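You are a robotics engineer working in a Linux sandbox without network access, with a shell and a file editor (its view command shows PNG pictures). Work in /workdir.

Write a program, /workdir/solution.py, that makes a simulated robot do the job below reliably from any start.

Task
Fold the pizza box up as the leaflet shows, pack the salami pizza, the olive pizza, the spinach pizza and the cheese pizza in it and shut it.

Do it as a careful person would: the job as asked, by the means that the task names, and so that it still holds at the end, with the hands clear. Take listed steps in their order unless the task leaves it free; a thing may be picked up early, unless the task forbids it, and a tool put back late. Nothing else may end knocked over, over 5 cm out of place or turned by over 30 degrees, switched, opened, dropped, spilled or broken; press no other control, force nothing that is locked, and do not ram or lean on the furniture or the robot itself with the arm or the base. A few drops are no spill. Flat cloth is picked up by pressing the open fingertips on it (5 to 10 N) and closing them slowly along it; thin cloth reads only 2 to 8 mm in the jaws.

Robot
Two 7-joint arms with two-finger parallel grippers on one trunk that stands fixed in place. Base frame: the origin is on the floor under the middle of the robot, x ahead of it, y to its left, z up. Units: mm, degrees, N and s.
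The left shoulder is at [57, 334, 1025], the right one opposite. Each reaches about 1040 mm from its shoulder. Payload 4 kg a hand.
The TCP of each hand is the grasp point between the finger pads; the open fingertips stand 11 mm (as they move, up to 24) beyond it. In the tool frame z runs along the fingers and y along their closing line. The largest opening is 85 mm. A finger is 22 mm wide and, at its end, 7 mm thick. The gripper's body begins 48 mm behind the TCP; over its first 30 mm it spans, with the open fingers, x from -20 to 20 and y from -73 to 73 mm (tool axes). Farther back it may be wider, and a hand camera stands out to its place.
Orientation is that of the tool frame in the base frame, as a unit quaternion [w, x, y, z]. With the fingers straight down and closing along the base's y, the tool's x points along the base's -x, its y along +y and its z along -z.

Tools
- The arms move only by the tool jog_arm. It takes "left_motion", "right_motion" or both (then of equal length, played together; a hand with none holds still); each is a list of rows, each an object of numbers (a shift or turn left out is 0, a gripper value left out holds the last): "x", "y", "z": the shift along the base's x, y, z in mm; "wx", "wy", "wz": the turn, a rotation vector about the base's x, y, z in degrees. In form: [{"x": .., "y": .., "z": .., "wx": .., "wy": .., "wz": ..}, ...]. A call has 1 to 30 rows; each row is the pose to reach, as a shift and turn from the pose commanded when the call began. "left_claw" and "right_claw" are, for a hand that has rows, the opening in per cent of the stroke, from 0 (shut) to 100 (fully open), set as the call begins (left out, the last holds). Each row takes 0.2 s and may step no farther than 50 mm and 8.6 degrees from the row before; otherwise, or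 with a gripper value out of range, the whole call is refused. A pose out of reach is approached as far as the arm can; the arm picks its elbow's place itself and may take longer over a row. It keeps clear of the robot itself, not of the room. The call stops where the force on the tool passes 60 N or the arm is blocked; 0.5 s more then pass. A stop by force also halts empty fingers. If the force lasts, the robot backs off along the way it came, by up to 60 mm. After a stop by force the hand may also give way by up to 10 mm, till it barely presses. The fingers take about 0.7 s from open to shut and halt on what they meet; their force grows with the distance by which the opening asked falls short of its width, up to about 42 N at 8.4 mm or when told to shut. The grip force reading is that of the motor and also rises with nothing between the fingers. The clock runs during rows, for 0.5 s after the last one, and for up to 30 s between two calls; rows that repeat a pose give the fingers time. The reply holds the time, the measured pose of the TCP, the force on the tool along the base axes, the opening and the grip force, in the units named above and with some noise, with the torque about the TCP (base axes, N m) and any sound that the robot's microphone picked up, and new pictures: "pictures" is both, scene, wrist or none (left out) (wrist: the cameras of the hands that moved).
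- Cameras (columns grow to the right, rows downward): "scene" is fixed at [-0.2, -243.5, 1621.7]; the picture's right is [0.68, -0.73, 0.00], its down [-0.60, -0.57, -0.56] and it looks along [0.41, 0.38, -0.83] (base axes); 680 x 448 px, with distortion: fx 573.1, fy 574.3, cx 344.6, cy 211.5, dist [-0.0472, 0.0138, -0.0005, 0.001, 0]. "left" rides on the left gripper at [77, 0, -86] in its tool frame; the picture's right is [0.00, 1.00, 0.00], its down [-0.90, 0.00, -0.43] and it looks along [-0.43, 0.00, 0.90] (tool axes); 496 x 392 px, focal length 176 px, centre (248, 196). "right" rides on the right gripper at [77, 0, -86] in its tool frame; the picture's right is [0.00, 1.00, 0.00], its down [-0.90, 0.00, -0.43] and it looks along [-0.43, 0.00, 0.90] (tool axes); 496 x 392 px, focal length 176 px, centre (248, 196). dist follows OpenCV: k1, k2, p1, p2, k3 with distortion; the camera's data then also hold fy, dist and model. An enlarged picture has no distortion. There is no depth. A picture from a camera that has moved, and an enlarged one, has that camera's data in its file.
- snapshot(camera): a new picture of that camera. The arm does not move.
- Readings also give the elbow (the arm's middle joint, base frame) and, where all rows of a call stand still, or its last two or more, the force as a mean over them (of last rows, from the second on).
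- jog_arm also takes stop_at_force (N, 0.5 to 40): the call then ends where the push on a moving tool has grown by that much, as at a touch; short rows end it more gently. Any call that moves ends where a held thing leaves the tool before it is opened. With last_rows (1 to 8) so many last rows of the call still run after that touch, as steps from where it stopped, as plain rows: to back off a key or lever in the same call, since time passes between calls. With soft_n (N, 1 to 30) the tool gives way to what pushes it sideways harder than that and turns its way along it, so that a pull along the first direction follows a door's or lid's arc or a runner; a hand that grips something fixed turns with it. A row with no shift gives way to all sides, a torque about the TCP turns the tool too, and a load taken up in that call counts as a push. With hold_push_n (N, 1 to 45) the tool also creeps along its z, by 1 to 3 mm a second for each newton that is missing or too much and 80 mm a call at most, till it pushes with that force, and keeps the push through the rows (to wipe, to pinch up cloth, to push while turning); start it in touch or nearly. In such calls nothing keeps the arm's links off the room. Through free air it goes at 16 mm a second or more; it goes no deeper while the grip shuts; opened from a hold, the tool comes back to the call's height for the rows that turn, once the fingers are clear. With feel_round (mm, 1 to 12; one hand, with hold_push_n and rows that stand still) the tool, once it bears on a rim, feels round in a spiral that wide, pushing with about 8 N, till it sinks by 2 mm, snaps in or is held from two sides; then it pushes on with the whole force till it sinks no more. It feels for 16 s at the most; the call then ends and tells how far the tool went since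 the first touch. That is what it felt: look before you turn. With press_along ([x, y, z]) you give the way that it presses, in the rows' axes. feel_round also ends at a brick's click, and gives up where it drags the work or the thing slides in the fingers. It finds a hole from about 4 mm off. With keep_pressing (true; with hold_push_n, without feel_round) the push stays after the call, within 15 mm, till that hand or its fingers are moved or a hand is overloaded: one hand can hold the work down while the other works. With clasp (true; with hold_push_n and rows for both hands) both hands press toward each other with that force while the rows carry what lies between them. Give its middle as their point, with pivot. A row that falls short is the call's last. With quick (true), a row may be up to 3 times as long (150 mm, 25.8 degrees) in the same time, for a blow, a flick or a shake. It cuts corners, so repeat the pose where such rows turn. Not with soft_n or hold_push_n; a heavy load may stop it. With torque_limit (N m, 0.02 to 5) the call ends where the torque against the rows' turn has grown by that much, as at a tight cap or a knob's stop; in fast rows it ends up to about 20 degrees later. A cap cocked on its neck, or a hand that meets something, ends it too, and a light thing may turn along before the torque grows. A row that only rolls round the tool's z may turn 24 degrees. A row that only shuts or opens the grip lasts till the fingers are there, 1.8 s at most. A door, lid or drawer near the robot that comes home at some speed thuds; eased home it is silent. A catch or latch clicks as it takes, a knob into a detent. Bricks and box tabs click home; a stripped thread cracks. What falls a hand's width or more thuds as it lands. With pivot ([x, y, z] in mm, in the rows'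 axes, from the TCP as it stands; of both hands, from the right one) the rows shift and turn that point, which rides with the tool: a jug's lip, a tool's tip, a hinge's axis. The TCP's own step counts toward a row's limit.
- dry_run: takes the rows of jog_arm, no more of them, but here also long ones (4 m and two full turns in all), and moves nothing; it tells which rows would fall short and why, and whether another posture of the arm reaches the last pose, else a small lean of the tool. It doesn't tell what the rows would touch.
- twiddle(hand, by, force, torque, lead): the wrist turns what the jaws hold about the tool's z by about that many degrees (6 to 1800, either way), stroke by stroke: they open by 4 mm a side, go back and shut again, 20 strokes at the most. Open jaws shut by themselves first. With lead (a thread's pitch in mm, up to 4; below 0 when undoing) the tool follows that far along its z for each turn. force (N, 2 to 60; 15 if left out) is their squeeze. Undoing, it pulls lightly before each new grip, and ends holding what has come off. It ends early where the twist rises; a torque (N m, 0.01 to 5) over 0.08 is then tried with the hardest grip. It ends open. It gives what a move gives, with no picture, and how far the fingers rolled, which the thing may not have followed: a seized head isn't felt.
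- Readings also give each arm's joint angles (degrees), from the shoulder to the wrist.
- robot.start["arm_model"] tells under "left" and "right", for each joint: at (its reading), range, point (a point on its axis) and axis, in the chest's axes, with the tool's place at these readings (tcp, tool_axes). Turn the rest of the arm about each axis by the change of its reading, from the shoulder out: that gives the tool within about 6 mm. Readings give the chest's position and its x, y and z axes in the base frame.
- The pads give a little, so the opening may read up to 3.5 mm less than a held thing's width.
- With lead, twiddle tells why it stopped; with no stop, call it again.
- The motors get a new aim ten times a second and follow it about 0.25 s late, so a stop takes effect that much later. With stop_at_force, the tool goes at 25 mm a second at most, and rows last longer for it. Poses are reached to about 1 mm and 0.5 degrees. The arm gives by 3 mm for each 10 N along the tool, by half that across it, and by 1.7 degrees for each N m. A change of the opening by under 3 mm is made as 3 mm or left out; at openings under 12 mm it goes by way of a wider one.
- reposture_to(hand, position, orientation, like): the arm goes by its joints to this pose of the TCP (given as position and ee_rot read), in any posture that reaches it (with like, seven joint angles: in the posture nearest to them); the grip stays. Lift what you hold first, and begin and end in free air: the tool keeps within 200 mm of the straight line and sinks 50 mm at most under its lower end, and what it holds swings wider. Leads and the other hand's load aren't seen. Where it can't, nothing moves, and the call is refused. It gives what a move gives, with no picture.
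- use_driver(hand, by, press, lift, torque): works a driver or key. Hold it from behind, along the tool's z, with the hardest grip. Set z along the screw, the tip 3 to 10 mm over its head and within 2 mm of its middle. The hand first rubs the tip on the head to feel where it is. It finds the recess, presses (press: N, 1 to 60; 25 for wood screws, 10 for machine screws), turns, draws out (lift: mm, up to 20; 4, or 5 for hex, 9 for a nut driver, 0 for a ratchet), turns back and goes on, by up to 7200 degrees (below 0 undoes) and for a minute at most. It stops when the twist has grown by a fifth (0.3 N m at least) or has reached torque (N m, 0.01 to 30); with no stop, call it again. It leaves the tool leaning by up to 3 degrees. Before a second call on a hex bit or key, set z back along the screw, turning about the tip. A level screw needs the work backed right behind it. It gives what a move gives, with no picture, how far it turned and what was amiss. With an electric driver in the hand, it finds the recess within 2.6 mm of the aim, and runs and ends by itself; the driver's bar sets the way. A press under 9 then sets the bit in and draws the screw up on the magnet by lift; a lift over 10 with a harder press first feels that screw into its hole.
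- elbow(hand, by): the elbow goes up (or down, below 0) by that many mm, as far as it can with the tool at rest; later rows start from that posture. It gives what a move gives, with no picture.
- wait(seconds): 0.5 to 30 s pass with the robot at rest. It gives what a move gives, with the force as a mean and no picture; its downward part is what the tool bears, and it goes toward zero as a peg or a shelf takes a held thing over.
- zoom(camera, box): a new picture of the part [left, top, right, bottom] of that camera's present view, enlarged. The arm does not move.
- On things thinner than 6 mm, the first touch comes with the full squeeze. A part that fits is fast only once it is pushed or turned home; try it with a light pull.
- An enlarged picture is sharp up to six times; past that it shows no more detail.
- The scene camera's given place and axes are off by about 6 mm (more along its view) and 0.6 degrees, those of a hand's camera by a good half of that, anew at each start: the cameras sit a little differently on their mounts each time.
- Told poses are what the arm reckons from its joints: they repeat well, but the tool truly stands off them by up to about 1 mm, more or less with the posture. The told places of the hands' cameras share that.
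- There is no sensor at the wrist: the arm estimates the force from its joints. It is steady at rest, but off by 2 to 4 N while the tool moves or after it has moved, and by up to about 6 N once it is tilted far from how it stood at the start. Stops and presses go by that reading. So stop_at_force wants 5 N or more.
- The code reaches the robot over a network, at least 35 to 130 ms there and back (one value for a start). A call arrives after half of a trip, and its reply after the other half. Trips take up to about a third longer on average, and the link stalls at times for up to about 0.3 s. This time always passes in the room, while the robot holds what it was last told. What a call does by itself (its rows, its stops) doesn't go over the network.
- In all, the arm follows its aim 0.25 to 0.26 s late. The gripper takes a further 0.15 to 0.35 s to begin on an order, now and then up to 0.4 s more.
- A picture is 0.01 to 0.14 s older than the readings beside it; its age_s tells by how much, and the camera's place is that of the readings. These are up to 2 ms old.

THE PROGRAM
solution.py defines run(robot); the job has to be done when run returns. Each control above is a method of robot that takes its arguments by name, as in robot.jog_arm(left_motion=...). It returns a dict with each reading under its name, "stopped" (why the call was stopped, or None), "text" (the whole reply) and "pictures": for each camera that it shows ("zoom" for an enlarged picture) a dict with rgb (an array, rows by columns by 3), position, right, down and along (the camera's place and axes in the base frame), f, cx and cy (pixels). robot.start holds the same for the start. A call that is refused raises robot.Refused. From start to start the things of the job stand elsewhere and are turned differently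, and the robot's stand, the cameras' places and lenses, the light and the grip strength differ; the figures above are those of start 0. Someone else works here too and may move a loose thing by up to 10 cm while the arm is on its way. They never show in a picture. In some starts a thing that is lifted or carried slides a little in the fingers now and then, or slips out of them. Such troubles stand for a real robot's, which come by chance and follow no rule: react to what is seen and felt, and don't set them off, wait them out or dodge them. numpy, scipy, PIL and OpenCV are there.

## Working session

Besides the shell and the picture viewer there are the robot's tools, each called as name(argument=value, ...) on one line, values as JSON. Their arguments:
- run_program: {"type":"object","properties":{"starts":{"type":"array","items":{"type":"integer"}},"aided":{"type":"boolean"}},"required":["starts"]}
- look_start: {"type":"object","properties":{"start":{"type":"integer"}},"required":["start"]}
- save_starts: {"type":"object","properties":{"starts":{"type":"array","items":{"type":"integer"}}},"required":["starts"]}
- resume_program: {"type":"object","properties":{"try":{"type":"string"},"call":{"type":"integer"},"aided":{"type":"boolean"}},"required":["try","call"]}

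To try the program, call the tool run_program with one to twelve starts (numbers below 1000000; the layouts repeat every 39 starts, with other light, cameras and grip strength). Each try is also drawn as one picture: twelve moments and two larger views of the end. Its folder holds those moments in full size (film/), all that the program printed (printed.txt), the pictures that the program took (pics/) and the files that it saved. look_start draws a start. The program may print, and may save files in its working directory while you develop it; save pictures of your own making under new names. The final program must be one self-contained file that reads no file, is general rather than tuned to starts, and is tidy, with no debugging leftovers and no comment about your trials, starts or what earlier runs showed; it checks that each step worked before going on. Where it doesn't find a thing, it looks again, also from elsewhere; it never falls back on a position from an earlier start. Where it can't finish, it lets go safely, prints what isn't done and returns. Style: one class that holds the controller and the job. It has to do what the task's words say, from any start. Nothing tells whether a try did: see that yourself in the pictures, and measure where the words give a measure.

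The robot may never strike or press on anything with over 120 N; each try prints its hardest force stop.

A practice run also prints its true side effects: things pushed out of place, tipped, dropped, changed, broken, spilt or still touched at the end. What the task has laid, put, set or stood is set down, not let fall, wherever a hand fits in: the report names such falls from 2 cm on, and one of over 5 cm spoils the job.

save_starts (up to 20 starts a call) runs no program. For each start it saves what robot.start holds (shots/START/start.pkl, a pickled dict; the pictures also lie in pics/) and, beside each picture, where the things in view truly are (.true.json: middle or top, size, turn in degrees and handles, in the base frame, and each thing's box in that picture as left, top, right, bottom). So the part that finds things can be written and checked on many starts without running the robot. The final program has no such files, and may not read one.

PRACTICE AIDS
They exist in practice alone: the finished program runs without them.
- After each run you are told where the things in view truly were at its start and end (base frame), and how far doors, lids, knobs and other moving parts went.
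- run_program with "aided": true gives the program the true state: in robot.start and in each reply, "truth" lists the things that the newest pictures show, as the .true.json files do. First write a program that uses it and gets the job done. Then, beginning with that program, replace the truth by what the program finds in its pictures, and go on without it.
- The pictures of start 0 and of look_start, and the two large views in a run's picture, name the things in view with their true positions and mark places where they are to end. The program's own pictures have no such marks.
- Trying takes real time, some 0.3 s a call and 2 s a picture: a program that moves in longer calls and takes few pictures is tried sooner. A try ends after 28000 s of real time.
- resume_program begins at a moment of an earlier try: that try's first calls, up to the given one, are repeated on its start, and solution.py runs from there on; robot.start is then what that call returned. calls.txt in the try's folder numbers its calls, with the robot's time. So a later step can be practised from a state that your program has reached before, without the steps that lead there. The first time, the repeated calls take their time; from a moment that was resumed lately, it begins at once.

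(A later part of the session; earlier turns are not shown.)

```bash
cd /workdir && cat src/f_fold.py
```

```text
    # ---------------------------------------------------------------- folding

    def lift_edge(self, hand, crease, out, length, yaw, lean, start, to, force):
        """Presses a pad against a flat panel's cut edge and carries the edge up round its crease."""
        lean = np.array(lean) - 5.5 * out

        def pad(distance, w):
            return self.by_corner(self.at(*(crease + out * distance), w, yaw, lean), 60, 30, out)

        self.move(hand, pad(length + 6, 80), pad(length + 6, 80), opening=60)
        self.move(hand, pad(length + 6, 20), pad(length + 6, 5))
        self.move(hand, pad(length + 6, -5), step=1, stop_at_force=6)
        self.press(hand, force, (*-out, -0.15), rows=8)
        if (self.in_box(self.stance(hand)) - self.in_box(pad(length, 0)))[:2] @ out < -11:
            self.shift(hand, (0, 0, 15), (0, 0, 60))
            return
        arc = start + np.degrees(np.cumsum([1.5, 1.5, 2, 2, 3, 3, 4, 4, 5] + [6] * 10) / length)
        arc = [length * (self.direction(angle) - self.direction(start)) for angle in (*arc[arc < to - 2], to, to)]
        self.shift(hand, *[(*(out * distance), w) for distance, w in arc])
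        clear = out * (14 - arc[-1][0])
        self.shift(hand, (*(out * 12), 0), (*clear, 0), (*clear, 50))

    def bend_over(self, hand, crease, out, length, yaw, lean, to, force, dwell):
        """Pushes a raised panel well past upright with the shut fingers, so that its crease sets."""
        floor = 2 + 11 * np.sin(np.radians(np.hypot(*lean)))

        def tip(distance, w):
            return self.at(*(crease + out * distance), max(w, floor), yaw, lean)

        self.move(hand, tip(length + 15, 80), tip(length + 15, 80), opening=0)
        way = [tip(length + 15, 12), tip(length + 15, 2)]
        for angle in np.r_[15, np.arange(25, to - 4, 12), to, to]:
            cos, sin = self.direction(angle)
            if angle <= 90:
                way.append(tip(length * cos + 1.5 * sin + 10.5, length * sin - 13.5))
            else:
                bulge = np.interp(angle, [120, 135], [1, 0])
                way.append(tip((length - 8) * cos + 1.5 * sin + 6.5 + 6 * bulge,
                               1.5 + (length - 8) * sin - 1.5 * cos - 8 * bulge))
        self.move(hand, *way)
        if force:
            self.press(hand, force)
            self.wait(dwell)
        self.move(hand, tip(-5, 38), tip(35, 45), tip(38, 85))

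    def fold(self, name, hand, along, lean, spot, to, least, rest, force=0, dwell=0):
        """Folds a panel up with one hand while the other pins the card at the spot."""
        _, crease, out, outline = PANELS[name]
        out = np.array(out)
        crease = crease + along * np.abs(out[::-1])
        length = np.max((np.array(outline) - crease) @ out)
        yaw = WORK_YAW[hand] if out[0] else 180
        panel = (hand, crease, out, length, yaw, (0, lean * WORK_LEAN[hand]))
        bends, lowest = 0, 15
        for attempt in range(10):
            self.hold(OTHER[hand], spot, (*(crease - out * 25), 110, *panel[4:]), out)
            self.locate(hand, name, also=self.at(*(crease + out * 55), 110, *panel[4:]))
            if not self.holds(OTHER[hand], spot):
                continue
            if self.angle(name) >= least - 2 * max(bends - 1, 0):
                self.expect({name: min(self.angle(name), rest + 3)})
                return
            if self.angle(name) < lowest:
                self.lift_edge(*panel, self.angle(name), 52, (15, 13, 17)[attempt % 3])
                self.expect({name: 22})
                lowest = 15
            else:
                self.bend_over(*panel, to + 3 * bends, force and force + 3 * bends, dwell)
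                self.expect({name: rest})
                bends, lowest = bends + 1, 22
        raise RuntimeError("the %s would not stand" % name)

    def tuck_ear(self, name, hand, lean, spot):
        """Sweeps an ear inward with one finger and pinches it against its side wall."""
        across = 1 if name.startswith("far") else -1
        along = PANELS[name][2][1]
        lean = lean * WORK_LEAN[hand]

        def jaws(inner, v, opening, w=16):
            return self.at(across * (inner + opening / 2), along * v + np.tan(np.radians(lean)) * (16 - w),
                           w - self.shortening(opening), WORK_YAW[hand], (0, lean))

        sweep = []
        for angle in range(0, 140, 15):
            cos, sin = self.direction(angle)
            sweep.append((91.5 - 30 * sin + 1.5 * cos + 12.5 * np.clip((100 - angle) / 20, 0, 1),
                          93.2 + 30 * cos + 1.5 * sin + 11 * np.clip(angle / 10, -1, 1)))
        for attempt in range(6):
            self.hold(OTHER[hand], spot, (across * 25, along * 85, 110, WORK_YAW[hand], (0, lean)))
            self.locate(hand, PANELS[name][0], name)
            if not self.holds(OTHER[hand], spot):
                continue
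            if attempt and self.angle(name) > 60:
                self.expect({name: 95})
                return
            self.move(hand, jaws(131, 112, 10, 75), jaws(131, 112, 10, 75), opening=10)
            self.move(hand, jaws(131, 112, 10), jaws(118, 112, 10), jaws(*sweep[0], 10), step=25)
            self.move(hand, *[jaws(*point, 42) for point in sweep[:1] + sweep], jaws(69, 79, 42), step=20, opening=42)
            self.move(hand, *[jaws(85.5, 78, 6)] * 8, opening=6)
            self.move(hand, *[jaws(79.5, 78, 18)] * 3, jaws(79.5, 78, 18, 75), opening=18)
            self.expect({name: 95})
        raise RuntimeError("the %s would not stay in" % name)

    def lift_front(self, spot):
        """Raises the inner wall off the table, so that a finger fits under it."""
        for attempt in range(5):
            self.hold("left", spot, (0, -210, 110, 0), (0, -1))
            self.locate("right", "inner wall")
            if not self.holds("left", spot):
                continue
            if self.angle("inner wall") > 18:
                return
            self.lift_edge("right", np.array([0, -148]), np.array([0, -1]), 49, 0, (0, 0), 0, 66, (15, 13, 17)[attempt % 3])
            self.expect({"inner wall": 32})
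        raise RuntimeError("the front wall could not be lifted")

    def roll_front(self):
        """Pushes the front wall up and rolls the inner wall over it. Ends with the fingers astride both."""

        def finger(v, w, offset, lean=0):
            return self.by_corner(self.at(-45, v - 96.6, w + 1.5, 0, (0, lean)), 42, offset, (0, 1))

        way = [finger(-116, 20, 28), finger(-112, 1.5, 28)]
        for wall, bend in ((0, 20), (2, 35), (5, 50), (10, 65), (20, 70), (35, 72), (50, 75)):
            cos, sin = self.direction(wall + bend)
            v, w = MIRROR * (48.1 * self.direction(wall) + 6.6 * self.direction(wall + bend / 5))
            if wall + bend <= 90:
                way.append(finger(v - 46 * cos - 1.5 * sin - 5, max(w + 46 * sin - 13, 1), 28))
            else:
                bulge = np.interp(wall + bend, [120, 135], [1, 0])
                way.append(finger(v - 39 * cos - 1.5 * sin - 6 * bulge, w + 39 * sin - 1.5 * cos - 8 * bulge, 28))
        for v, w, lean in ((-6, 75, 10), (10, 73, 18), (22, 68, 24), (29, 61, 26), (32, 54, 26),
                           (33, 46, 24), (33, 38, 18), (32, 30, 10), (31, 24, 3)):
            way += [finger(v, w, 21, lean)] * 2
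        self.move("right", finger(-116, 60, 28), finger(-116, 60, 28), opening=42)
        self.move("right", *way)
        self.move("right", *[self.at(-45, -87.6, w, 0) for w in (20, 14, 14, 14, 8, 6, 6)], opening=26)
        self.move("right", *[self.at(-45, -92.6, 6, 0)] * 3, opening=14)

    def latch_front(self):
        """Presses the wall's top down while the other hand guides the tabs over their slots."""
        self.let_go()
        top = [self.at(60, v, w, 270, (-20, 0)) for v, w in ((-40, 110), (-92, 85), (-92, 62))]
        self.move("left", *top, opening=0)
        self.clicks = 0
        for attempt in range(4):
            self.press("left", 25)
            self.press("left", 45, (0, 0.1, -1), rows=10, keep_pressing=True)
            for opening in (0, 13):
                self.move("right", *[self.at(-45, -93.3, 6, 0)] * 4, opening=opening)
            if self.clicks:
                break
            self.shift("left", (0, 0, 25), (0, 0, 25))
            self.settle("left")
            self.move("left", self.at(45, -92 - 3 * (-1) ** attempt, 62, 270, (-20, 0)))
        self.shift("left", (0, 0, 25), (0, 0, 25), (0, 40, 70))
        self.settle("left")
        self.move("left", self.resting("left", DRAG_SPOTS["left"], 130), opening=20)
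        self.move("right", *[self.at(-45, -93.3, 6, 0)] * 3, self.at(-45, -93.3, 75, 0),
                  self.at(-20, -60, 130, 0, (0, 15)), opening=34)

    def fold_front(self):
        """Steps 4 and 5 of the leaflet: the front wall, and the inner wall with its tabs."""
        self.lift_front((0, 35))
        self.roll_front()
        self.latch_front()
        self.expect({"near side": 89.5, "far side": 89.5, "near front ear": 90, "far front ear": 90,
                     "front wall": 90, "wall top": 90, "inner wall": 90})
        self.locate("right", "front wall")
        if self.angle("front wall") < 80:
            raise RuntimeError("the front wall did not latch")

    @staticmethod
    def on_lid(wall, crease, along, inward):
        """The (v, w) of a place along the lid and inward of it, at these angles of back wall and lid crease."""
        way = PizzaBoxJob.direction(wall + crease)
        return (96.6, 1.5) + 48.1 * PizzaBoxJob.direction(wall) + along * way + inward * MIRROR * way[::-1]

    def raise_lid(self):
        """Step 7 of the leaflet: lifts the lid by a wing, then pushes it upright till the back crease sets."""

        def on_wing(wall, inward=16):
            return self.at(87.4 - 0.14 * inward, *self.on_lid(wall, 0, 125, inward), 270, (8, wall - 35))

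        def behind(wall):
            return self.at(0, *self.on_lid(wall, 0, 183.3, -1.5) + (11, -22), 270)

        for _ in range(7):
            wall = self.angle("back wall")
            self.hold("right", (0, -35), (60, 300, 130 + 3 * wall, 270, (0, -15)), force=25, lean=35)
            self.locate("left", "back wall", also=self.at(-20, 170, 130 + 3 * wall, 270, (0, -15)))
            wall = self.angle("back wall")
            if not self.holds("right", (0, -35)):
                continue
            if wall > 28:
                self.let_go()
                return
            if wall < 9:
                self.move("left", on_wing(wall, 90), on_wing(wall, 90), on_wing(wall), opening=34)
                self.move("left", *[on_wing(wall)] * 3, opening=0)
                self.move("left", *map(on_wing, (10, 20, 30, 40, 52, 45, 35, 25, 15, 15)), step=20)
                self.move("left", *[on_wing(15)] * 3, on_wing(15, 90), opening=34)
                self.expect({"back wall": 14})
            else:
                self.move("left", self.at(0, 385, 170, 270), self.at(0, 365, 25, 270), opening=0)
                self.move("left", *map(behind, np.linspace(wall, 99, 15)), step=25)
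                self.wait(15)
                self.move("left", *map(behind, range(90, 39, -10)), self.at(0, 330, 260, 270), step=25)
                self.expect({"back wall": 40})
        raise RuntimeError("the lid could not be raised")
```

```bash
cd /workdir && cat src/g_pizza.py src/h_job.py
```

```text
    # ---------------------------------------------------------------- seeing the pizzas

    @staticmethod
    def outside(points, size, radius=0.0):
        """How far points lie outside of a rectangle with rounded corners that is centred on the origin."""
        beyond = np.abs(points) - size / 2 + radius
        return np.linalg.norm(np.maximum(beyond, 0), axis=-1) + np.minimum(beyond.max(-1), 0) - radius

    def axes(self, yaw):
        cos, sin = self.direction(yaw)
        return np.array([[cos, sin], [-sin, cos]])

    @staticmethod
    def grid(reach, step):
        steps = np.arange(-reach, reach + step / 2, step)
        return np.stack(np.meshgrid(steps, steps, indexing="ij"), -1)

    def rectify(self, view, image, pose, points):
        """An image's values at a grid of points that lie level in the frame of a pose [x, y, z, yaw]."""
        places = pose[:3] + points @ np.c_[self.axes(pose[3]), [0, 0]]
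        return self.sample(image.astype(np.float32), self.project(view, places, self.estimate)[0])

    def pizza_pattern(self, points):
        """Weights for points in a pizza's frame: positive on the cheese's margin, negative on the sauce round it."""
        distance = self.outside(points, CHEESE, 7)
        inner, outer = np.exp(-((distance + 2) / 1.3) ** 2), np.exp(-((distance - 1.5) / 1.1) ** 2)
        return inner / inner.sum() - outer / outer.sum()

    @staticmethod
    def yellowness(view):
        red, green, blue = np.moveaxis(view["colour"], 2, 0)
        return np.sqrt(np.clip(green - blue, 0.02, None)) * np.clip(2.5 * green / red - 0.6, 0.2, 1.3)

    def fit_pizza(self, view, pose):
        """Refines the pose of a pizza's top. Gives it with the contrast that the pattern found."""
        points = self.grid(38, 1.0)
        weights, image = self.pizza_pattern(points), self.yellowness(view)
        best = -np.inf
        for step in (2, 2, 1, 1, 1, 0.5, 0.5, 0.25):
            for way in np.r_[np.eye(4), -np.eye(4)][[X, X + 4, Y, Y + 4, YAW, YAW + 4]] * step:
                while (contrast := np.sum(weights * self.rectify(view, image, pose + way, points))) > best:
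                    pose, best = pose + way, contrast
        return pose, best

    def topping(self, view, pose):
        """Names the pizza at a pose. Gives None unless it shows cheese with sauce round it, and no finger."""
        points = self.grid(38, 1.0)
        distance = self.outside(points, CHEESE, 7)
        colour = self.rectify(view, view["colour"], pose, points) + 1e-3
        top, rim = colour[distance < -3], colour[np.abs(distance - 2) < 1]
        yellow = top[:, 1] - top[:, 2]
        cheese = np.median(top[yellow >= np.percentile(yellow, 60)], axis=0)
        sauce = np.percentile(rim[:, 1] / rim[:, 0], 25)
        hidden = np.mean(top.min(1) > 0.8 * top.max(1)) > 0.025
        if hidden or cheese[1] - cheese[2] < 0.28 * cheese[0] or not sauce / 0.92 < cheese[1] / cheese[0] < 0.85:
            return None
        red, green, _ = np.log(top / cheese).T
        dark = red <= np.percentile(red, 6)
        if np.percentile(green - red, 12) < -0.33:
            return "salami"
        if red[dark].mean() > -0.35:
            return "cheese"
        return "spinach" if np.mean((green - red)[dark]) > 0.05 else "olive"

    def find_pizzas(self, view, middle, reach):
        """The poses, by name, of the pizzas whose tops lie level with a place and within reach of it."""
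        points = self.grid(reach + 40, 1.25)
        level = self.rectify(view, self.yellowness(view), np.r_[middle[:3], 0], points)
        yaws = np.arange(-90, 90, 6.0)
        scores = np.array([cv2.filter2D(level, -1, self.pizza_pattern(self.grid(45, 1.25) @ self.axes(yaw).T))
                           for yaw in yaws])
        score, found = scores.max(0) * (np.abs(points).max(2) < reach), {}
        for _ in range(10):
            peak = np.unravel_index(np.argmax(score), score.shape)
            if score[peak] < 0.08:
                break
            score[np.linalg.norm(points - points[peak], axis=2) < 30] = 0
            yaw = yaws[np.argmax(scores[:, peak[0], peak[1]])]
            pose, contrast = self.fit_pizza(view, np.r_[middle[:2] + points[peak], middle[2], yaw])
            name = self.topping(view, pose)
            if name and contrast > 0.11 and all(np.hypot(*(pose - other)[:2]) > 45 for other in found.values()):
                found.setdefault(name, pose)
        return found

    def inside(self, pose):
        return np.abs(self.in_box(pose)[:2]).max() < 75

    def see_pizzas(self, middle, reach):
        """Looks round a place with the right hand. Notes the pizzas that lie there and gives their names."""
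        view = self.look("right")[0]
        found = self.find_pizzas(view, middle, reach)
        points = self.grid(50, 2.5)
        around = np.abs(self.outside(points, PIZZA) - 9) < 4
        for name, pose in found.items():
            on_table = np.mean(self.rectify(view, view["kind"], pose, points)[around] < -0.5) > 0.68
            top = self.estimate[Z] + CHEESE_HEIGHT + (CARD if self.inside(pose) else 0 if on_table else BOARD)
            ray = pose[:3] - view["position"]
            self.pizzas[name] = self.fit_pizza(view, pose + np.r_[ray * (top - pose[2]) / ray[2], 0])[0]
        return list(found)

    # ---------------------------------------------------------------- packing

    def over(self, place, w, yaw, lean=0):
        """The stance at a height over a place, with the fingers leaning toward the camera's side."""
        return np.r_[place[:2], self.estimate[Z] + w, yaw, -lean * self.direction(yaw)]

    def lean_over(self, place, yaw, lean=0):
        """The lean, near a given one, with which the right hand can work at a place."""
        for change in sorted(range(-16, 17, 2), key=abs):
            if all(self.reaches("right", self.over(place, w, yaw, lean + change)) for w in (5, CARRY)):
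                return lean + change
        raise RuntimeError("a place was out of reach")

    def see_box(self):
        self.move("right", self.at(0, -40, 150, -90, (0, self.least_lean("right", 0, (0, -40, 150)))))
        return self.see_pizzas(self.at(0, 0, CARD + CHEESE_HEIGHT, 0), 130)

    def seek(self, name):
        """Looks for a pizza over the board, in the box and round them."""
        board = np.array([self.board[X] + 45, self.board[Y] - 95, self.estimate[Z] + BOARD + CHEESE_HEIGHT])
        for offset in ((25, 0), (25, 90), None, (-45, -20), (90, -20)):
            if offset is None:
                seen = self.see_box()
            else:
                place = board + (*offset, 0)
                self.move("right", np.r_[self.aim["right"][:2], self.estimate[Z] + 170, self.aim["right"][3:]],
                          self.over(place, 170, 0), opening=0)
                seen = self.see_pizzas(place - (25, 0, 0), 220)
            if name in seen:
                return
        raise RuntimeError("the %s pizza was not found" % name)

    def room(self, name, pose, size):
        """The least distance from a rectangle at a pose to the other pizzas and to the box's walls."""
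        points = pose[:2] + (self.grid(0.5, 0.1).reshape(-1, 2) * size) @ self.axes(pose[3])
        walls = np.abs(self.outside((points - self.estimate[:2]) @ self.turn()[:2, :2], np.array([183, 186]))) - 7
        return min([walls.min()] + [self.outside((points - other[:2]) @ self.axes(other[3]).T, PIZZA).min()
                                    for key, other in self.pizzas.items() if key != name])

    def finger_room(self, name, pose, endwise):
        """The gap that is left beside the fingers when they just pass a pizza's sides, or its ends."""
        yaw = pose[3] + 90 * endwise
        offset = np.r_[self.axes(yaw)[1] * (PIZZA[1 - endwise] / 2 + 4), 0]
        return min(self.room(name, np.r_[pose[:3] + side * offset, yaw], np.array([22, 8])) for side in (-1, 1))

    def pick(self, name):
        """Grips a pizza lightly, by its ends if its sides are hemmed in. Tells how, or None if it was missed."""
        for _ in range(4):
            pose = self.pizzas[name]
            rooms = [self.finger_room(name, pose, endwise) for endwise in (0, 1)]
            endwise = int(rooms[0] < 6 and rooms[1] > rooms[0])
            yaw = (pose[3] - 90 * endwise + 135) % 180 - 135
            lean, width = self.lean_over(pose, yaw), PIZZA[1 - endwise]
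            level = pose[2] - self.estimate[Z] - CHEESE_HEIGHT
            self.move("right", self.over(pose, CARRY, yaw, lean), opening=width + np.clip(rooms[endwise], 6, 14))
            if name not in self.see_pizzas(pose, 110):
                return None
            if np.linalg.norm(self.pizzas[name][:3] - pose[:3]) > 7:
                continue
            pose = self.pizzas[name]
            self.move("right", self.over(pose, level + 26, yaw, lean))
            if name in self.see_pizzas(pose, 50) and np.linalg.norm(self.pizzas[name][:3] - pose[:3]) < 3:
                break
            self.shift("right", (0, 0, CARRY - 26 - level))
        else:
            return None
        pose = self.pizzas[name]
        yaw += (pose[3] - 90 * endwise - yaw + 90) % 180 - 90
        grasp = self.over(pose, level + 6 - self.shortening(width), yaw, lean)
        self.move("right", grasp + (0, 0, 20, 0, 0, 0))
        if self.move("right", grasp, step=4, stop_at_force=6) and self.aim["right"][2] > grasp[2] + 3:
            self.move("right", self.over(pose, CARRY, yaw, lean))
            return None
        self.move("right", *[grasp] * 4, opening=width - 6)
        self.load = {"grasp": grasp, "level": level, "width": width, "lean": lean, "kept": True}
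        return "ends" if endwise else "sides"

    def release(self):
        width, self.load = self.load["width"], None
        self.move("right", *[self.aim["right"]] * 3, opening=width + 7)
        self.shift("right", (0, 0, 25), (0, 0, CARRY))

    def make_room(self, name):
        """Sets a pizza that is held by its ends a little aside, so that the fingers fit beside it."""
        pose, grasp = self.pizzas[name], self.load["grasp"]
        shifts = [np.r_[shift, 0, 0] for shift in self.grid(16, 4.0).reshape(-1, 2) @ self.axes(pose[3])]
        shift = max(shifts, key=lambda shift: min(self.finger_room(name, pose + shift, 0), 12)
                    + min(self.finger_room(name, pose + shift, 1), 6) - np.linalg.norm(shift) / 10)
        self.move("right", *[grasp + (*shift[:2] * share, rise, 0, 0, 0)
                             for share, rise in ((0, 4), (1, 4), (1, 0), (1, 0))], step=6)
        self.release()

    def in_hand(self, name):
        """Where the held pizza's middle is from the fingertips, or None if the hand has lost it."""
        grasp, view = self.load["grasp"], self.look("right")[0]
        turn = self.orientation(self.aim["right"]) * self.orientation(grasp).inv()
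        expected = self.aim["right"][:3] + turn.apply(self.pizzas[name][:3] - grasp[:3])
        found = list(self.find_pizzas(view, expected, 20).values())
        if self.load["kept"] and (found or self.reply["right_grip_force"] > 0.8):
            return (found[0] if found else expected)[:2] - self.aim["right"][:2]
        return None

    def set_in_box(self, name):
        """Carries the held pizza to a free place in the box and sets it down. Tells whether it stayed in the hand."""
        self.shift("right", (0, 0, 10), (0, 0, CARRY - self.load["level"] - 3))
        if self.in_hand(name) is None:
            return False
        slot = max(SLOTS, key=lambda slot: min(self.room(name, self.at(*slot, 0, 90)[:4], PIZZA), 1))
        yaw = self.estimate[YAW] - 90
        lean = self.lean_over(self.at(*slot, 0, 0), yaw, self.load["lean"])
        w = CARD + self.load["grasp"][2] - self.estimate[Z] - self.load["level"]
        self.move("right", self.over(self.at(*slot, 0, 0), CARRY, yaw, lean), step=30)
        for _ in range(3):
            self.locate("right")
            yaw = self.estimate[YAW] - 90
            self.move("right", self.over(self.at(*slot, 0, 0), CARRY, yaw, lean))
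            offset = self.in_hand(name)
            if offset is None:
                return False
            down = self.over(self.at(*slot, 0, 0)[:2] - offset, w, yaw, lean)
            self.move("right", self.over(down, CARRY, yaw, lean), self.over(down, w + 24, yaw, lean), step=20)
            if not self.move("right", down, down, step=4, stop_at_force=7) or self.aim["right"][2] < down[2] + 5:
                return self.load["kept"]
            self.move("right", self.over(down, CARRY, yaw, lean), step=20)
        raise RuntimeError("the %s pizza found no room in the box" % name)

    def pack(self, name):
        """Brings a pizza into the box. One that fell is taken up again and set down."""
        for _ in range(7):
            self.seek(name)
            grip = self.pick(name)
            if grip == "ends":
                self.make_room(name)
            elif grip:
                set_down = self.set_in_box(name)
                self.release()
                if set_down and name in self.see_box() and self.inside(self.pizzas[name]):
                    return
        raise RuntimeError("the %s pizza could not be packed" % name)

    # ---------------------------------------------------------------- shutting the box

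    def shut_lid(self):
        """Step 8 of the leaflet. The left hand swings the lid over; the right one tucks the flap in and presses."""

        def front(v, w):
            return self.at(0, *((v, w) - 11 * self.direction(35)), -90, (0, 35))

        def back(v, w):
            return self.at(0, *((v, w) + 42.5 * self.direction(-30) - 13 * self.direction(60)), 180, (0, -30))

        def pushing(wall, crease, along):
            return back(*self.on_lid(wall, crease, along, -1.5) + 7 * self.direction(-30) * (wall + crease < 150))

        def ajar(angle):
            cos, sin = self.direction(angle)
            return back(25.5, 49.6 + (1.5 + 71.1 * sin) / cos)

        self.move_both({"left": [self.at(0, 380, 240, 180, (0, -30))],
                        "right": [self.at(0, -110, 130, -90, (0, 35))]}, {"left": 85, "right": 0})
        self.locate("right")
        self.move_both({"left": [self.at(0, 380, 240, 180, (0, -30)), pushing(30, 0, 172)],
                        "right": [front(-125, 90), front(-110, 30)]})
        self.move("right", front(-99.5, 28), step=10)
        self.move("left", *[pushing(*pose) for pose in ((40, 0, 170), (55, 0, 165), (70, 3, 150), (85, 8, 120),
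                                                        (90, 15, 95), (90, 25, 80), (90, 40, 72), (90, 50, 70))], step=20)
        self.move("left", ajar(30), ajar(18), ajar(18), step=10)
        self.move("right", front(-120, 40), front(-120, 80), step=20)
        self.move("right", front(-95, 80), front(-76, 78), front(-76, 78), step=6)
        self.move_both({"left": [ajar(angle) for angle in (16, 14, 12, 10, 9, 9)],
                        "right": [front(-76, w) for w in (73, 69, 66, 64, 64, 64)]})
        self.move("right", front(-100, 66), front(-105, 100), front(-50, 105), front(-50, 95), step=15)
        self.press("right", 10, rows=12)
        level = self.in_box(self.stance("right"))[2] - 11 * np.sin(np.radians(35))
        self.shift("left", (0, 10, 0), (0, 30, 100), (0, 150, 150))
        self.shift("right", (0, 0, 10), (0, 0, 100), step=10)
        self.expect({"back wall": 88, "lid": 93, "flap": 88, "near wing": 92, "far wing": 92})
        return level < 54

    def shut(self):
        for _ in range(3):
            level = self.shut_lid()
            self.wait(5)
            self.move("right", self.at(-110, -90, 120, -90, (0, 20)))
            self.locate("right", "lid", also=self.at(70, -90, 120, -90, (0, 20)))
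            if level and self.angle("lid") > 86:
                return
        raise RuntimeError("the lid would not stay shut")

    # ---------------------------------------------------------------- the whole job

    def place_blank(self):
        self.take_postures()
        self.choose_place(self.survey())
        self.place_box(touching=True)

    def place_tray(self):
        """Slides the tray toward the board, so that there is table under all of the lid."""
        self.place = max(self.board[X] - 18, 340), min(max(self.board[Y] + 132, 90), self.board[Y] + 225)
        self.let_go()
        self.place_box()

    def tuck_near_back_ear(self):
        """The hand must not lean over the ear's crease, so it is left to the one that reaches it upright."""
        if self.reaches("right", self.at(-110, 135, 16, 0, (0, 5))):
            self.tuck_ear("near back ear", "right", 5, (0, 225))
        else:
            lean = self.least_lean("left", 10, (-140, 108, 16), (-89, 78, 16))
            self.tuck_ear("near back ear", "left", lean, (-8, -25))

    def steps(self):
        """The steps of the leaflet in their order. The flap is left springy, as it has to keep the lid shut."""
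        side = {"to": 142, "least": 81, "rest": 86, "force": 14, "dwell": 12}
        wing = {"to": 148, "least": 91, "rest": 100, "force": 13, "dwell": 8}
        return [
            ("lay the blank square", self.place_blank),
            ("fold the near side", partial(self.fold, "near side", "right", -35, 15, (8, 25), **side)),
            ("fold the far side", partial(self.fold, "far side", "left", 35, 15, (-8, -25), **side)),
            ("tuck the far back ear", partial(self.tuck_ear, "far back ear", "left", 10, (-8, -25))),
            ("tuck the near back ear", self.tuck_near_back_ear),
            ("tuck the near front ear", partial(self.tuck_ear, "near front ear", "right", 15, (0, 225))),
            ("tuck the far front ear", partial(self.tuck_ear, "far front ear", "right", 22, (0, 225))),
            ("fold and latch the front wall", self.fold_front),
            ("slide the tray to the board", self.place_tray),
            ("fold the far wing", partial(self.fold, "far wing", "left", 265, 15, (0, 190), **wing)),
            ("fold the flap", partial(self.fold, "flap", "left", 0, 0, (0, 190), to=115, least=48, rest=59)),
            ("fold the near wing", partial(self.fold, "near wing", "right", 215, 25, (0, 280), **wing)),
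            ("raise the lid", self.raise_lid),
            *[("pack the %s pizza" % name, partial(self.pack, name)) for name in PIZZAS],
            ("shut the lid", self.shut)]

    def draw_back(self):
        """Sets down what is held, lets go and takes both hands up, clear of everything."""
        self.holder = None
        self.settle(*HANDS)
        if self.load:
            with contextlib.suppress(RuntimeError, self.robot.Refused):
                down = self.aim["right"].copy()
                down[2] = self.estimate[Z] + 3
                self.move("right", down, step=5, stop_at_force=6)
            self.load = None
        for hand in HANDS:
            with contextlib.suppress(RuntimeError, self.robot.Refused):
                rise = max(self.estimate[Z] + 150 - self.aim[hand][2], 0)
                self.shift(hand, *[(0, 0, 0)] * 3, (0, 0, rise), opening=self.reply[hand + "_opening"] + 14)
        self.settle(*HANDS)

    def attempt(self, name, step):
        """Does a step, and begins it anew from free air if it goes wrong. Tells whether it worked."""
        for again in range(3):
            try:
                if again:
                    self.take_postures()
                step()
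                return True
            except (RuntimeError, self.robot.Refused) as trouble:
                print("Could not %s: %s." % (name, trouble))
                self.draw_back()
        return False

    def run(self):
        steps = self.steps()
        while steps and self.attempt(*steps[0]):
            steps.pop(0)
        if steps:
            print("Not done: %s." % ", ".join(name for name, _ in steps))
        else:
            print("Done: the box is folded, packed and shut.")
```

```bash
cd /workdir && cat src/z_dev.py src/build.py dev/all.py dev/s3.py dev/sum.py dev/lg.sh tmp/off.py
```

```text
# ======================= development harness (not part of the final program)
import pickle, time, traceback, builtins
np.set_printoptions(precision=1, suppress=True, linewidth=220)
_log = open('log.txt', 'w')
def print(*a):
    _log.write(' '.join(map(str, a)) + '\n'); _log.flush()
    if a and str(a[0]).startswith(('Not done', 'Done', 'SUM', 'Could not')): builtins.print(*a)
class Spy:
    def __init__(s, robot):
        s.robot = robot; s.Refused = robot.Refused; s.start = robot.start; s.n = CALL0; s.T = {}; s.job = None; s.pic = 0
        if 'left_position' not in s.start: s.start = s.wait(seconds=.5)
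    def truth(s, r):
        tr = r.get('truth')
        if not tr: return
        if isinstance(tr, dict): tr = tr.get('things', tr)
        out = []
        for t in tr:
            o = s.T.get(t['name']); s.T[t['name']] = t
            if 'now' in t and abs(t['now'] - s.T.get('_' + t['name'], 0)) > .95:
                s.T['_' + t['name']] = t['now']
                out.append('%s=%.0f' % (t['name'][10:].replace('left ', 'N').replace('right ', 'F').replace(' ', '_'), t['now']))
            if 'tilt' in t and o and (np.abs(np.subtract(o['centre'], t['centre'])).max() > 1.5 or abs(o['yaw'] - t['yaw']) > 1 or o['tilt'] != t['tilt']):
                out.insert(0, '%s %s y%s t%s' % (t['name'], [int(x) for x in t['centre']], t['yaw'], t['tilt']))
        if out: print('      T:', ' '.join(dict.fromkeys(out)))
    def __getattr__(s, name):
        def call(**k):
            import sys
            f = sys._getframe(1); tags = []
            while f and len(tags) < 1:
                if f.f_code.co_name not in ('move_both', 'move', 'shift', 'press', 'wait', 'look', '<listcomp>', '<lambda>', 'locate'): tags.append(f.f_code.co_name)
                f = f.f_back
            try: r = getattr(s.robot, name)(**k)
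            except s.Refused as e:
                print('REFUSED', tags, e); raise
            s.n += 1; j = s.job
            if name == 'jog_arm' and j:
                keep = j.reply; j.reply = r; msg = ''
                for h in HANDS:
                    if h + '_motion' in k:
                        st = j.stance(h); msg += '%s %s F%s o%.1f g%.0f ' % (h[0].upper(), np.r_[j.in_box(st), st[3] - j.estimate[YAW], st[4:] @ j.turn()[:2, :2]], j.force(h), r[h + '_opening'], r[h + '_grip_force'])
                j.reply = keep
                extra = [l for l in r['text'].split('\n') if not l.startswith(('time_s', 'left_', 'right_', 'chest', 'truth', 'stops so far', 'left joints', 'right joints'))]
                extra = re.sub(r'the force on the tool changed by as much.*', 'touch', ' | '.join(extra)).replace('the held thing left the tool; the commanded pose is now the measured one', 'LEFT')
                print('#%d %.0fs %s' % (s.n, r['time_s'], tags[0]), msg, extra[:220])
            s.truth(r)
            return r
        return call
class Dev(PizzaBoxJob):
    def make_view(s, hand, picture):
        v = super().make_view(hand, picture); s.robot.pic += 1
        rec = dict(hand=hand, picture=dict(picture, rgb=cv2.imencode('.png', picture['rgb'])[1]), reply={k: x for k, x in s.reply.items() if k not in ('pictures', 'truth')},
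                   aim=s.aim, estimate=s.estimate.copy(), T=dict(s.robot.T), call=s.robot.n, state=s.state())
        pickle.dump(rec, open('v%03d.pkl' % s.robot.n, 'wb')); v['call'] = s.robot.n
        return v
    def state(s):
        return {k: x for k, x in vars(s).items() if k not in ('robot', 'reply', 'rims')}
    def report(s, tag=''):
        T = s.robot.T; b = T.get('pizza box'); e = s.estimate; out = []
        for n, i in FOLD.items():
            t = T.get('pizza box ' + n.replace('near', 'left').replace('far', 'right').replace('wing', 'lid wing').replace('flap', 'lid flap'))
            if (t and abs(t['now'] - e[i]) > 2) or (not t and abs(e[i]) > 1 and not b): out.append('%s %.0f(%s)' % (n, e[i], t and round(t['now'])))
        print('   E#%d' % s.robot.n, tag, e[:4], 'err', b and e[:4] - [*b['centre'][:2], 740, b['yaw']], ', '.join(out))
    def calibrate(s, views, table=None):
        ok = super().calibrate(views, table); s.report('calib %s L%s R%s' % (ok, np.round(s.estimate[MOUNT['left']], 2), np.round(s.estimate[MOUNT['right']], 2))); return ok
    def track(s, views, estimate, worked):
        r = super().track(views, estimate, worked); s.worth = getattr(s, 'worth', []) + [round(float(r[1]), 2)]; return r
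    def locate(s, hand, *worked, **k):
        s.worth = []
        try: super().locate(hand, *worked, **k)
        finally: s.report('%s %s %s' % (hand[0].upper(), s.worth, ' '.join('[%s %.0f]' % (n, s.angle(n)) for n in worked)))
        s.mark()
    def see_pizzas(s, middle, reach):
        r = super().see_pizzas(middle, reach); T = s.robot.T
        print('   P#%d' % s.robot.n, [(n, str(np.r_[s.pizzas[n][:3] - T[n + ' pizza']['centre'] - (0, 0, 6), (s.pizzas[n][3] - T[n + ' pizza']['yaw']) % 180 - 90] if n + ' pizza' in T else s.pizzas[n])) for n in r]); return r
    def in_hand(s, name):
        r = super().in_hand(name); print('   H#%d' % s.robot.n, name, r, s.reply['right_grip_force'], s.load['kept']); return r
    def attempt(s, name, step):
        s.mark(); print('STEP', s.robot.n, name); return super().attempt(name, step)
    def mark(s):
        pickle.dump(s.state(), open('state%03d.pkl' % s.robot.n, 'wb'))
def run(robot):
    spy = Spy(robot); job = Dev(spy); spy.job = job; vars(job).update(STATE or {}); t0 = time.time()
    try: script(job)
    except Exception: print(traceback.format_exc()); builtins.print(traceback.format_exc().splitlines()[-1])
    print('real time', time.time() - t0, 'cpu', time.process_time())
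"""build.py script.py [run call]  -> dev solution;  build.py final -> tidy solution"""
import sys,glob,pickle,base64
parts=sorted(glob.glob('/workdir/src/[a-y]_*.py'))
src=''.join(open(p).read() for p in parts).rstrip()+'\n'
if sys.argv[1]=='final':
    src+='\n\ndef run(robot):\n    PizzaBoxJob(robot).run()\n'
else:
    call=0; state=None
    if len(sys.argv)>3:
        call=int(sys.argv[3]); state=pickle.load(open(glob.glob('/workdir/runs/%s_*/state%03d.pkl'%(sys.argv[2],call))[0],'rb'))
    src+=open('/workdir/src/z_dev.py').read()+'CALL0=%d\nimport base64\nSTATE=pickle.loads(base64.b64decode(%r))\n'%(call,base64.b64encode(pickle.dumps(state)))+open('/workdir/dev/'+sys.argv[1]).read()
open('/workdir/solution.py','w').write(src); compile(src,'s','exec')
def script(j):
    j.run()
def script(j):
    j.board=(j.place[0],j.board_edge); j.let_go()
    S=j.steps; j.steps=lambda:S()[13:]
    j.run()
import sys,re,glob
for d in sorted(glob.glob('/workdir/runs/%s_*'%sys.argv[1])):
    L=open(d+'/log.txt').read().split('\n'); out=[]; last=None; mx=0; low=1
    for l in L:
        m=re.match(r'#(\d+) (\d+)s (\w+)',l)
        if m and m.group(3) not in('hold','let_go','lift_off','hover','touch_down') and m.group(3)!=last: out.append('%s%s'%(m.group(3)[:6],m.group(1)))
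        if m: last=m.group(3)
        m=re.match(r'\s+E#(\d+) [LR] \[([^\]]*)\] (\[([a-z ]+) (-?\d+)\])?.*err \[([^\]]*)\](.*)',l)
        if m:
            e=[abs(float(x)) for x in m.group(6).split()]; w=[float(x) for x in m.group(2).split(',')]
            if m.group(3):
                t=re.search(m.group(4)+r' -?\d+\((-?\d+)\)',m.group(7)); out.append('<%s%s>'%(m.group(5),'/'+t.group(1) if t else ''))
            if max(e[0],e[1])>2.5 or len(w)>1: out.append('!E%s(%.1f,%s)'%(m.group(1),max(e[:2]),w))
    print(d[-11:],' '.join(out))
#!/bin/bash
# lg.sh RUN_startN from to
awk -v a=$2 -v b=$3 '{ if (match($0,/^#[0-9]+/)) n=substr($0,2,RLENGTH-1)+0; if (n>=a && n<=b) print }' /workdir/runs/$1/log.txt | sed -E 's/ +/ /g; s/\[ /[/g; s/ \]/]/g' | cut -c1-${4:-200}
import pickle,json,glob,time,sys
exec(''.join(open(p).read() for p in sorted(glob.glob('/workdir/src/[a-y]_*.py'))))
np.set_printoptions(precision=1,suppress=True,linewidth=200)
class Rb: pass
def load(run,n,j=None):
    rec=pickle.load(open('/workdir/runs/%s/v%03d.pkl'%(run,n),'rb'))
    r=Rb(); r.start=rec['reply']; k=PizzaBoxJob(r); vars(k).update(rec['state']); k.estimate=rec['estimate'].copy()
    pic=dict(rec['picture'],rgb=cv2.imdecode(rec['picture']['rgb'],1))
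    v=k.make_view(rec['hand'],pic); v['rgb']=pic['rgb']
    return k,v,rec
def overlay(j,v,e):
    im=np.clip(v['colour']*200,0,255).astype(np.uint8)[:,:,::-1].copy(); im[~v['free']]//=2; im[~v['free'],0]+=60
    c,p,n=j.contour(v,e); c2,p2,n2,_=j.find_edges(v,e,3)
    for q in p: im[int(q[1]+.5),int(q[0]+.5)]=(0,0,255)
    for q in p2: im[int(q[1]+.5),int(q[0]+.5)]=(0,255,0)
    return im
```

```bash
cd /workdir && python3 src/build.py all.py
```

```text
(no output)
```

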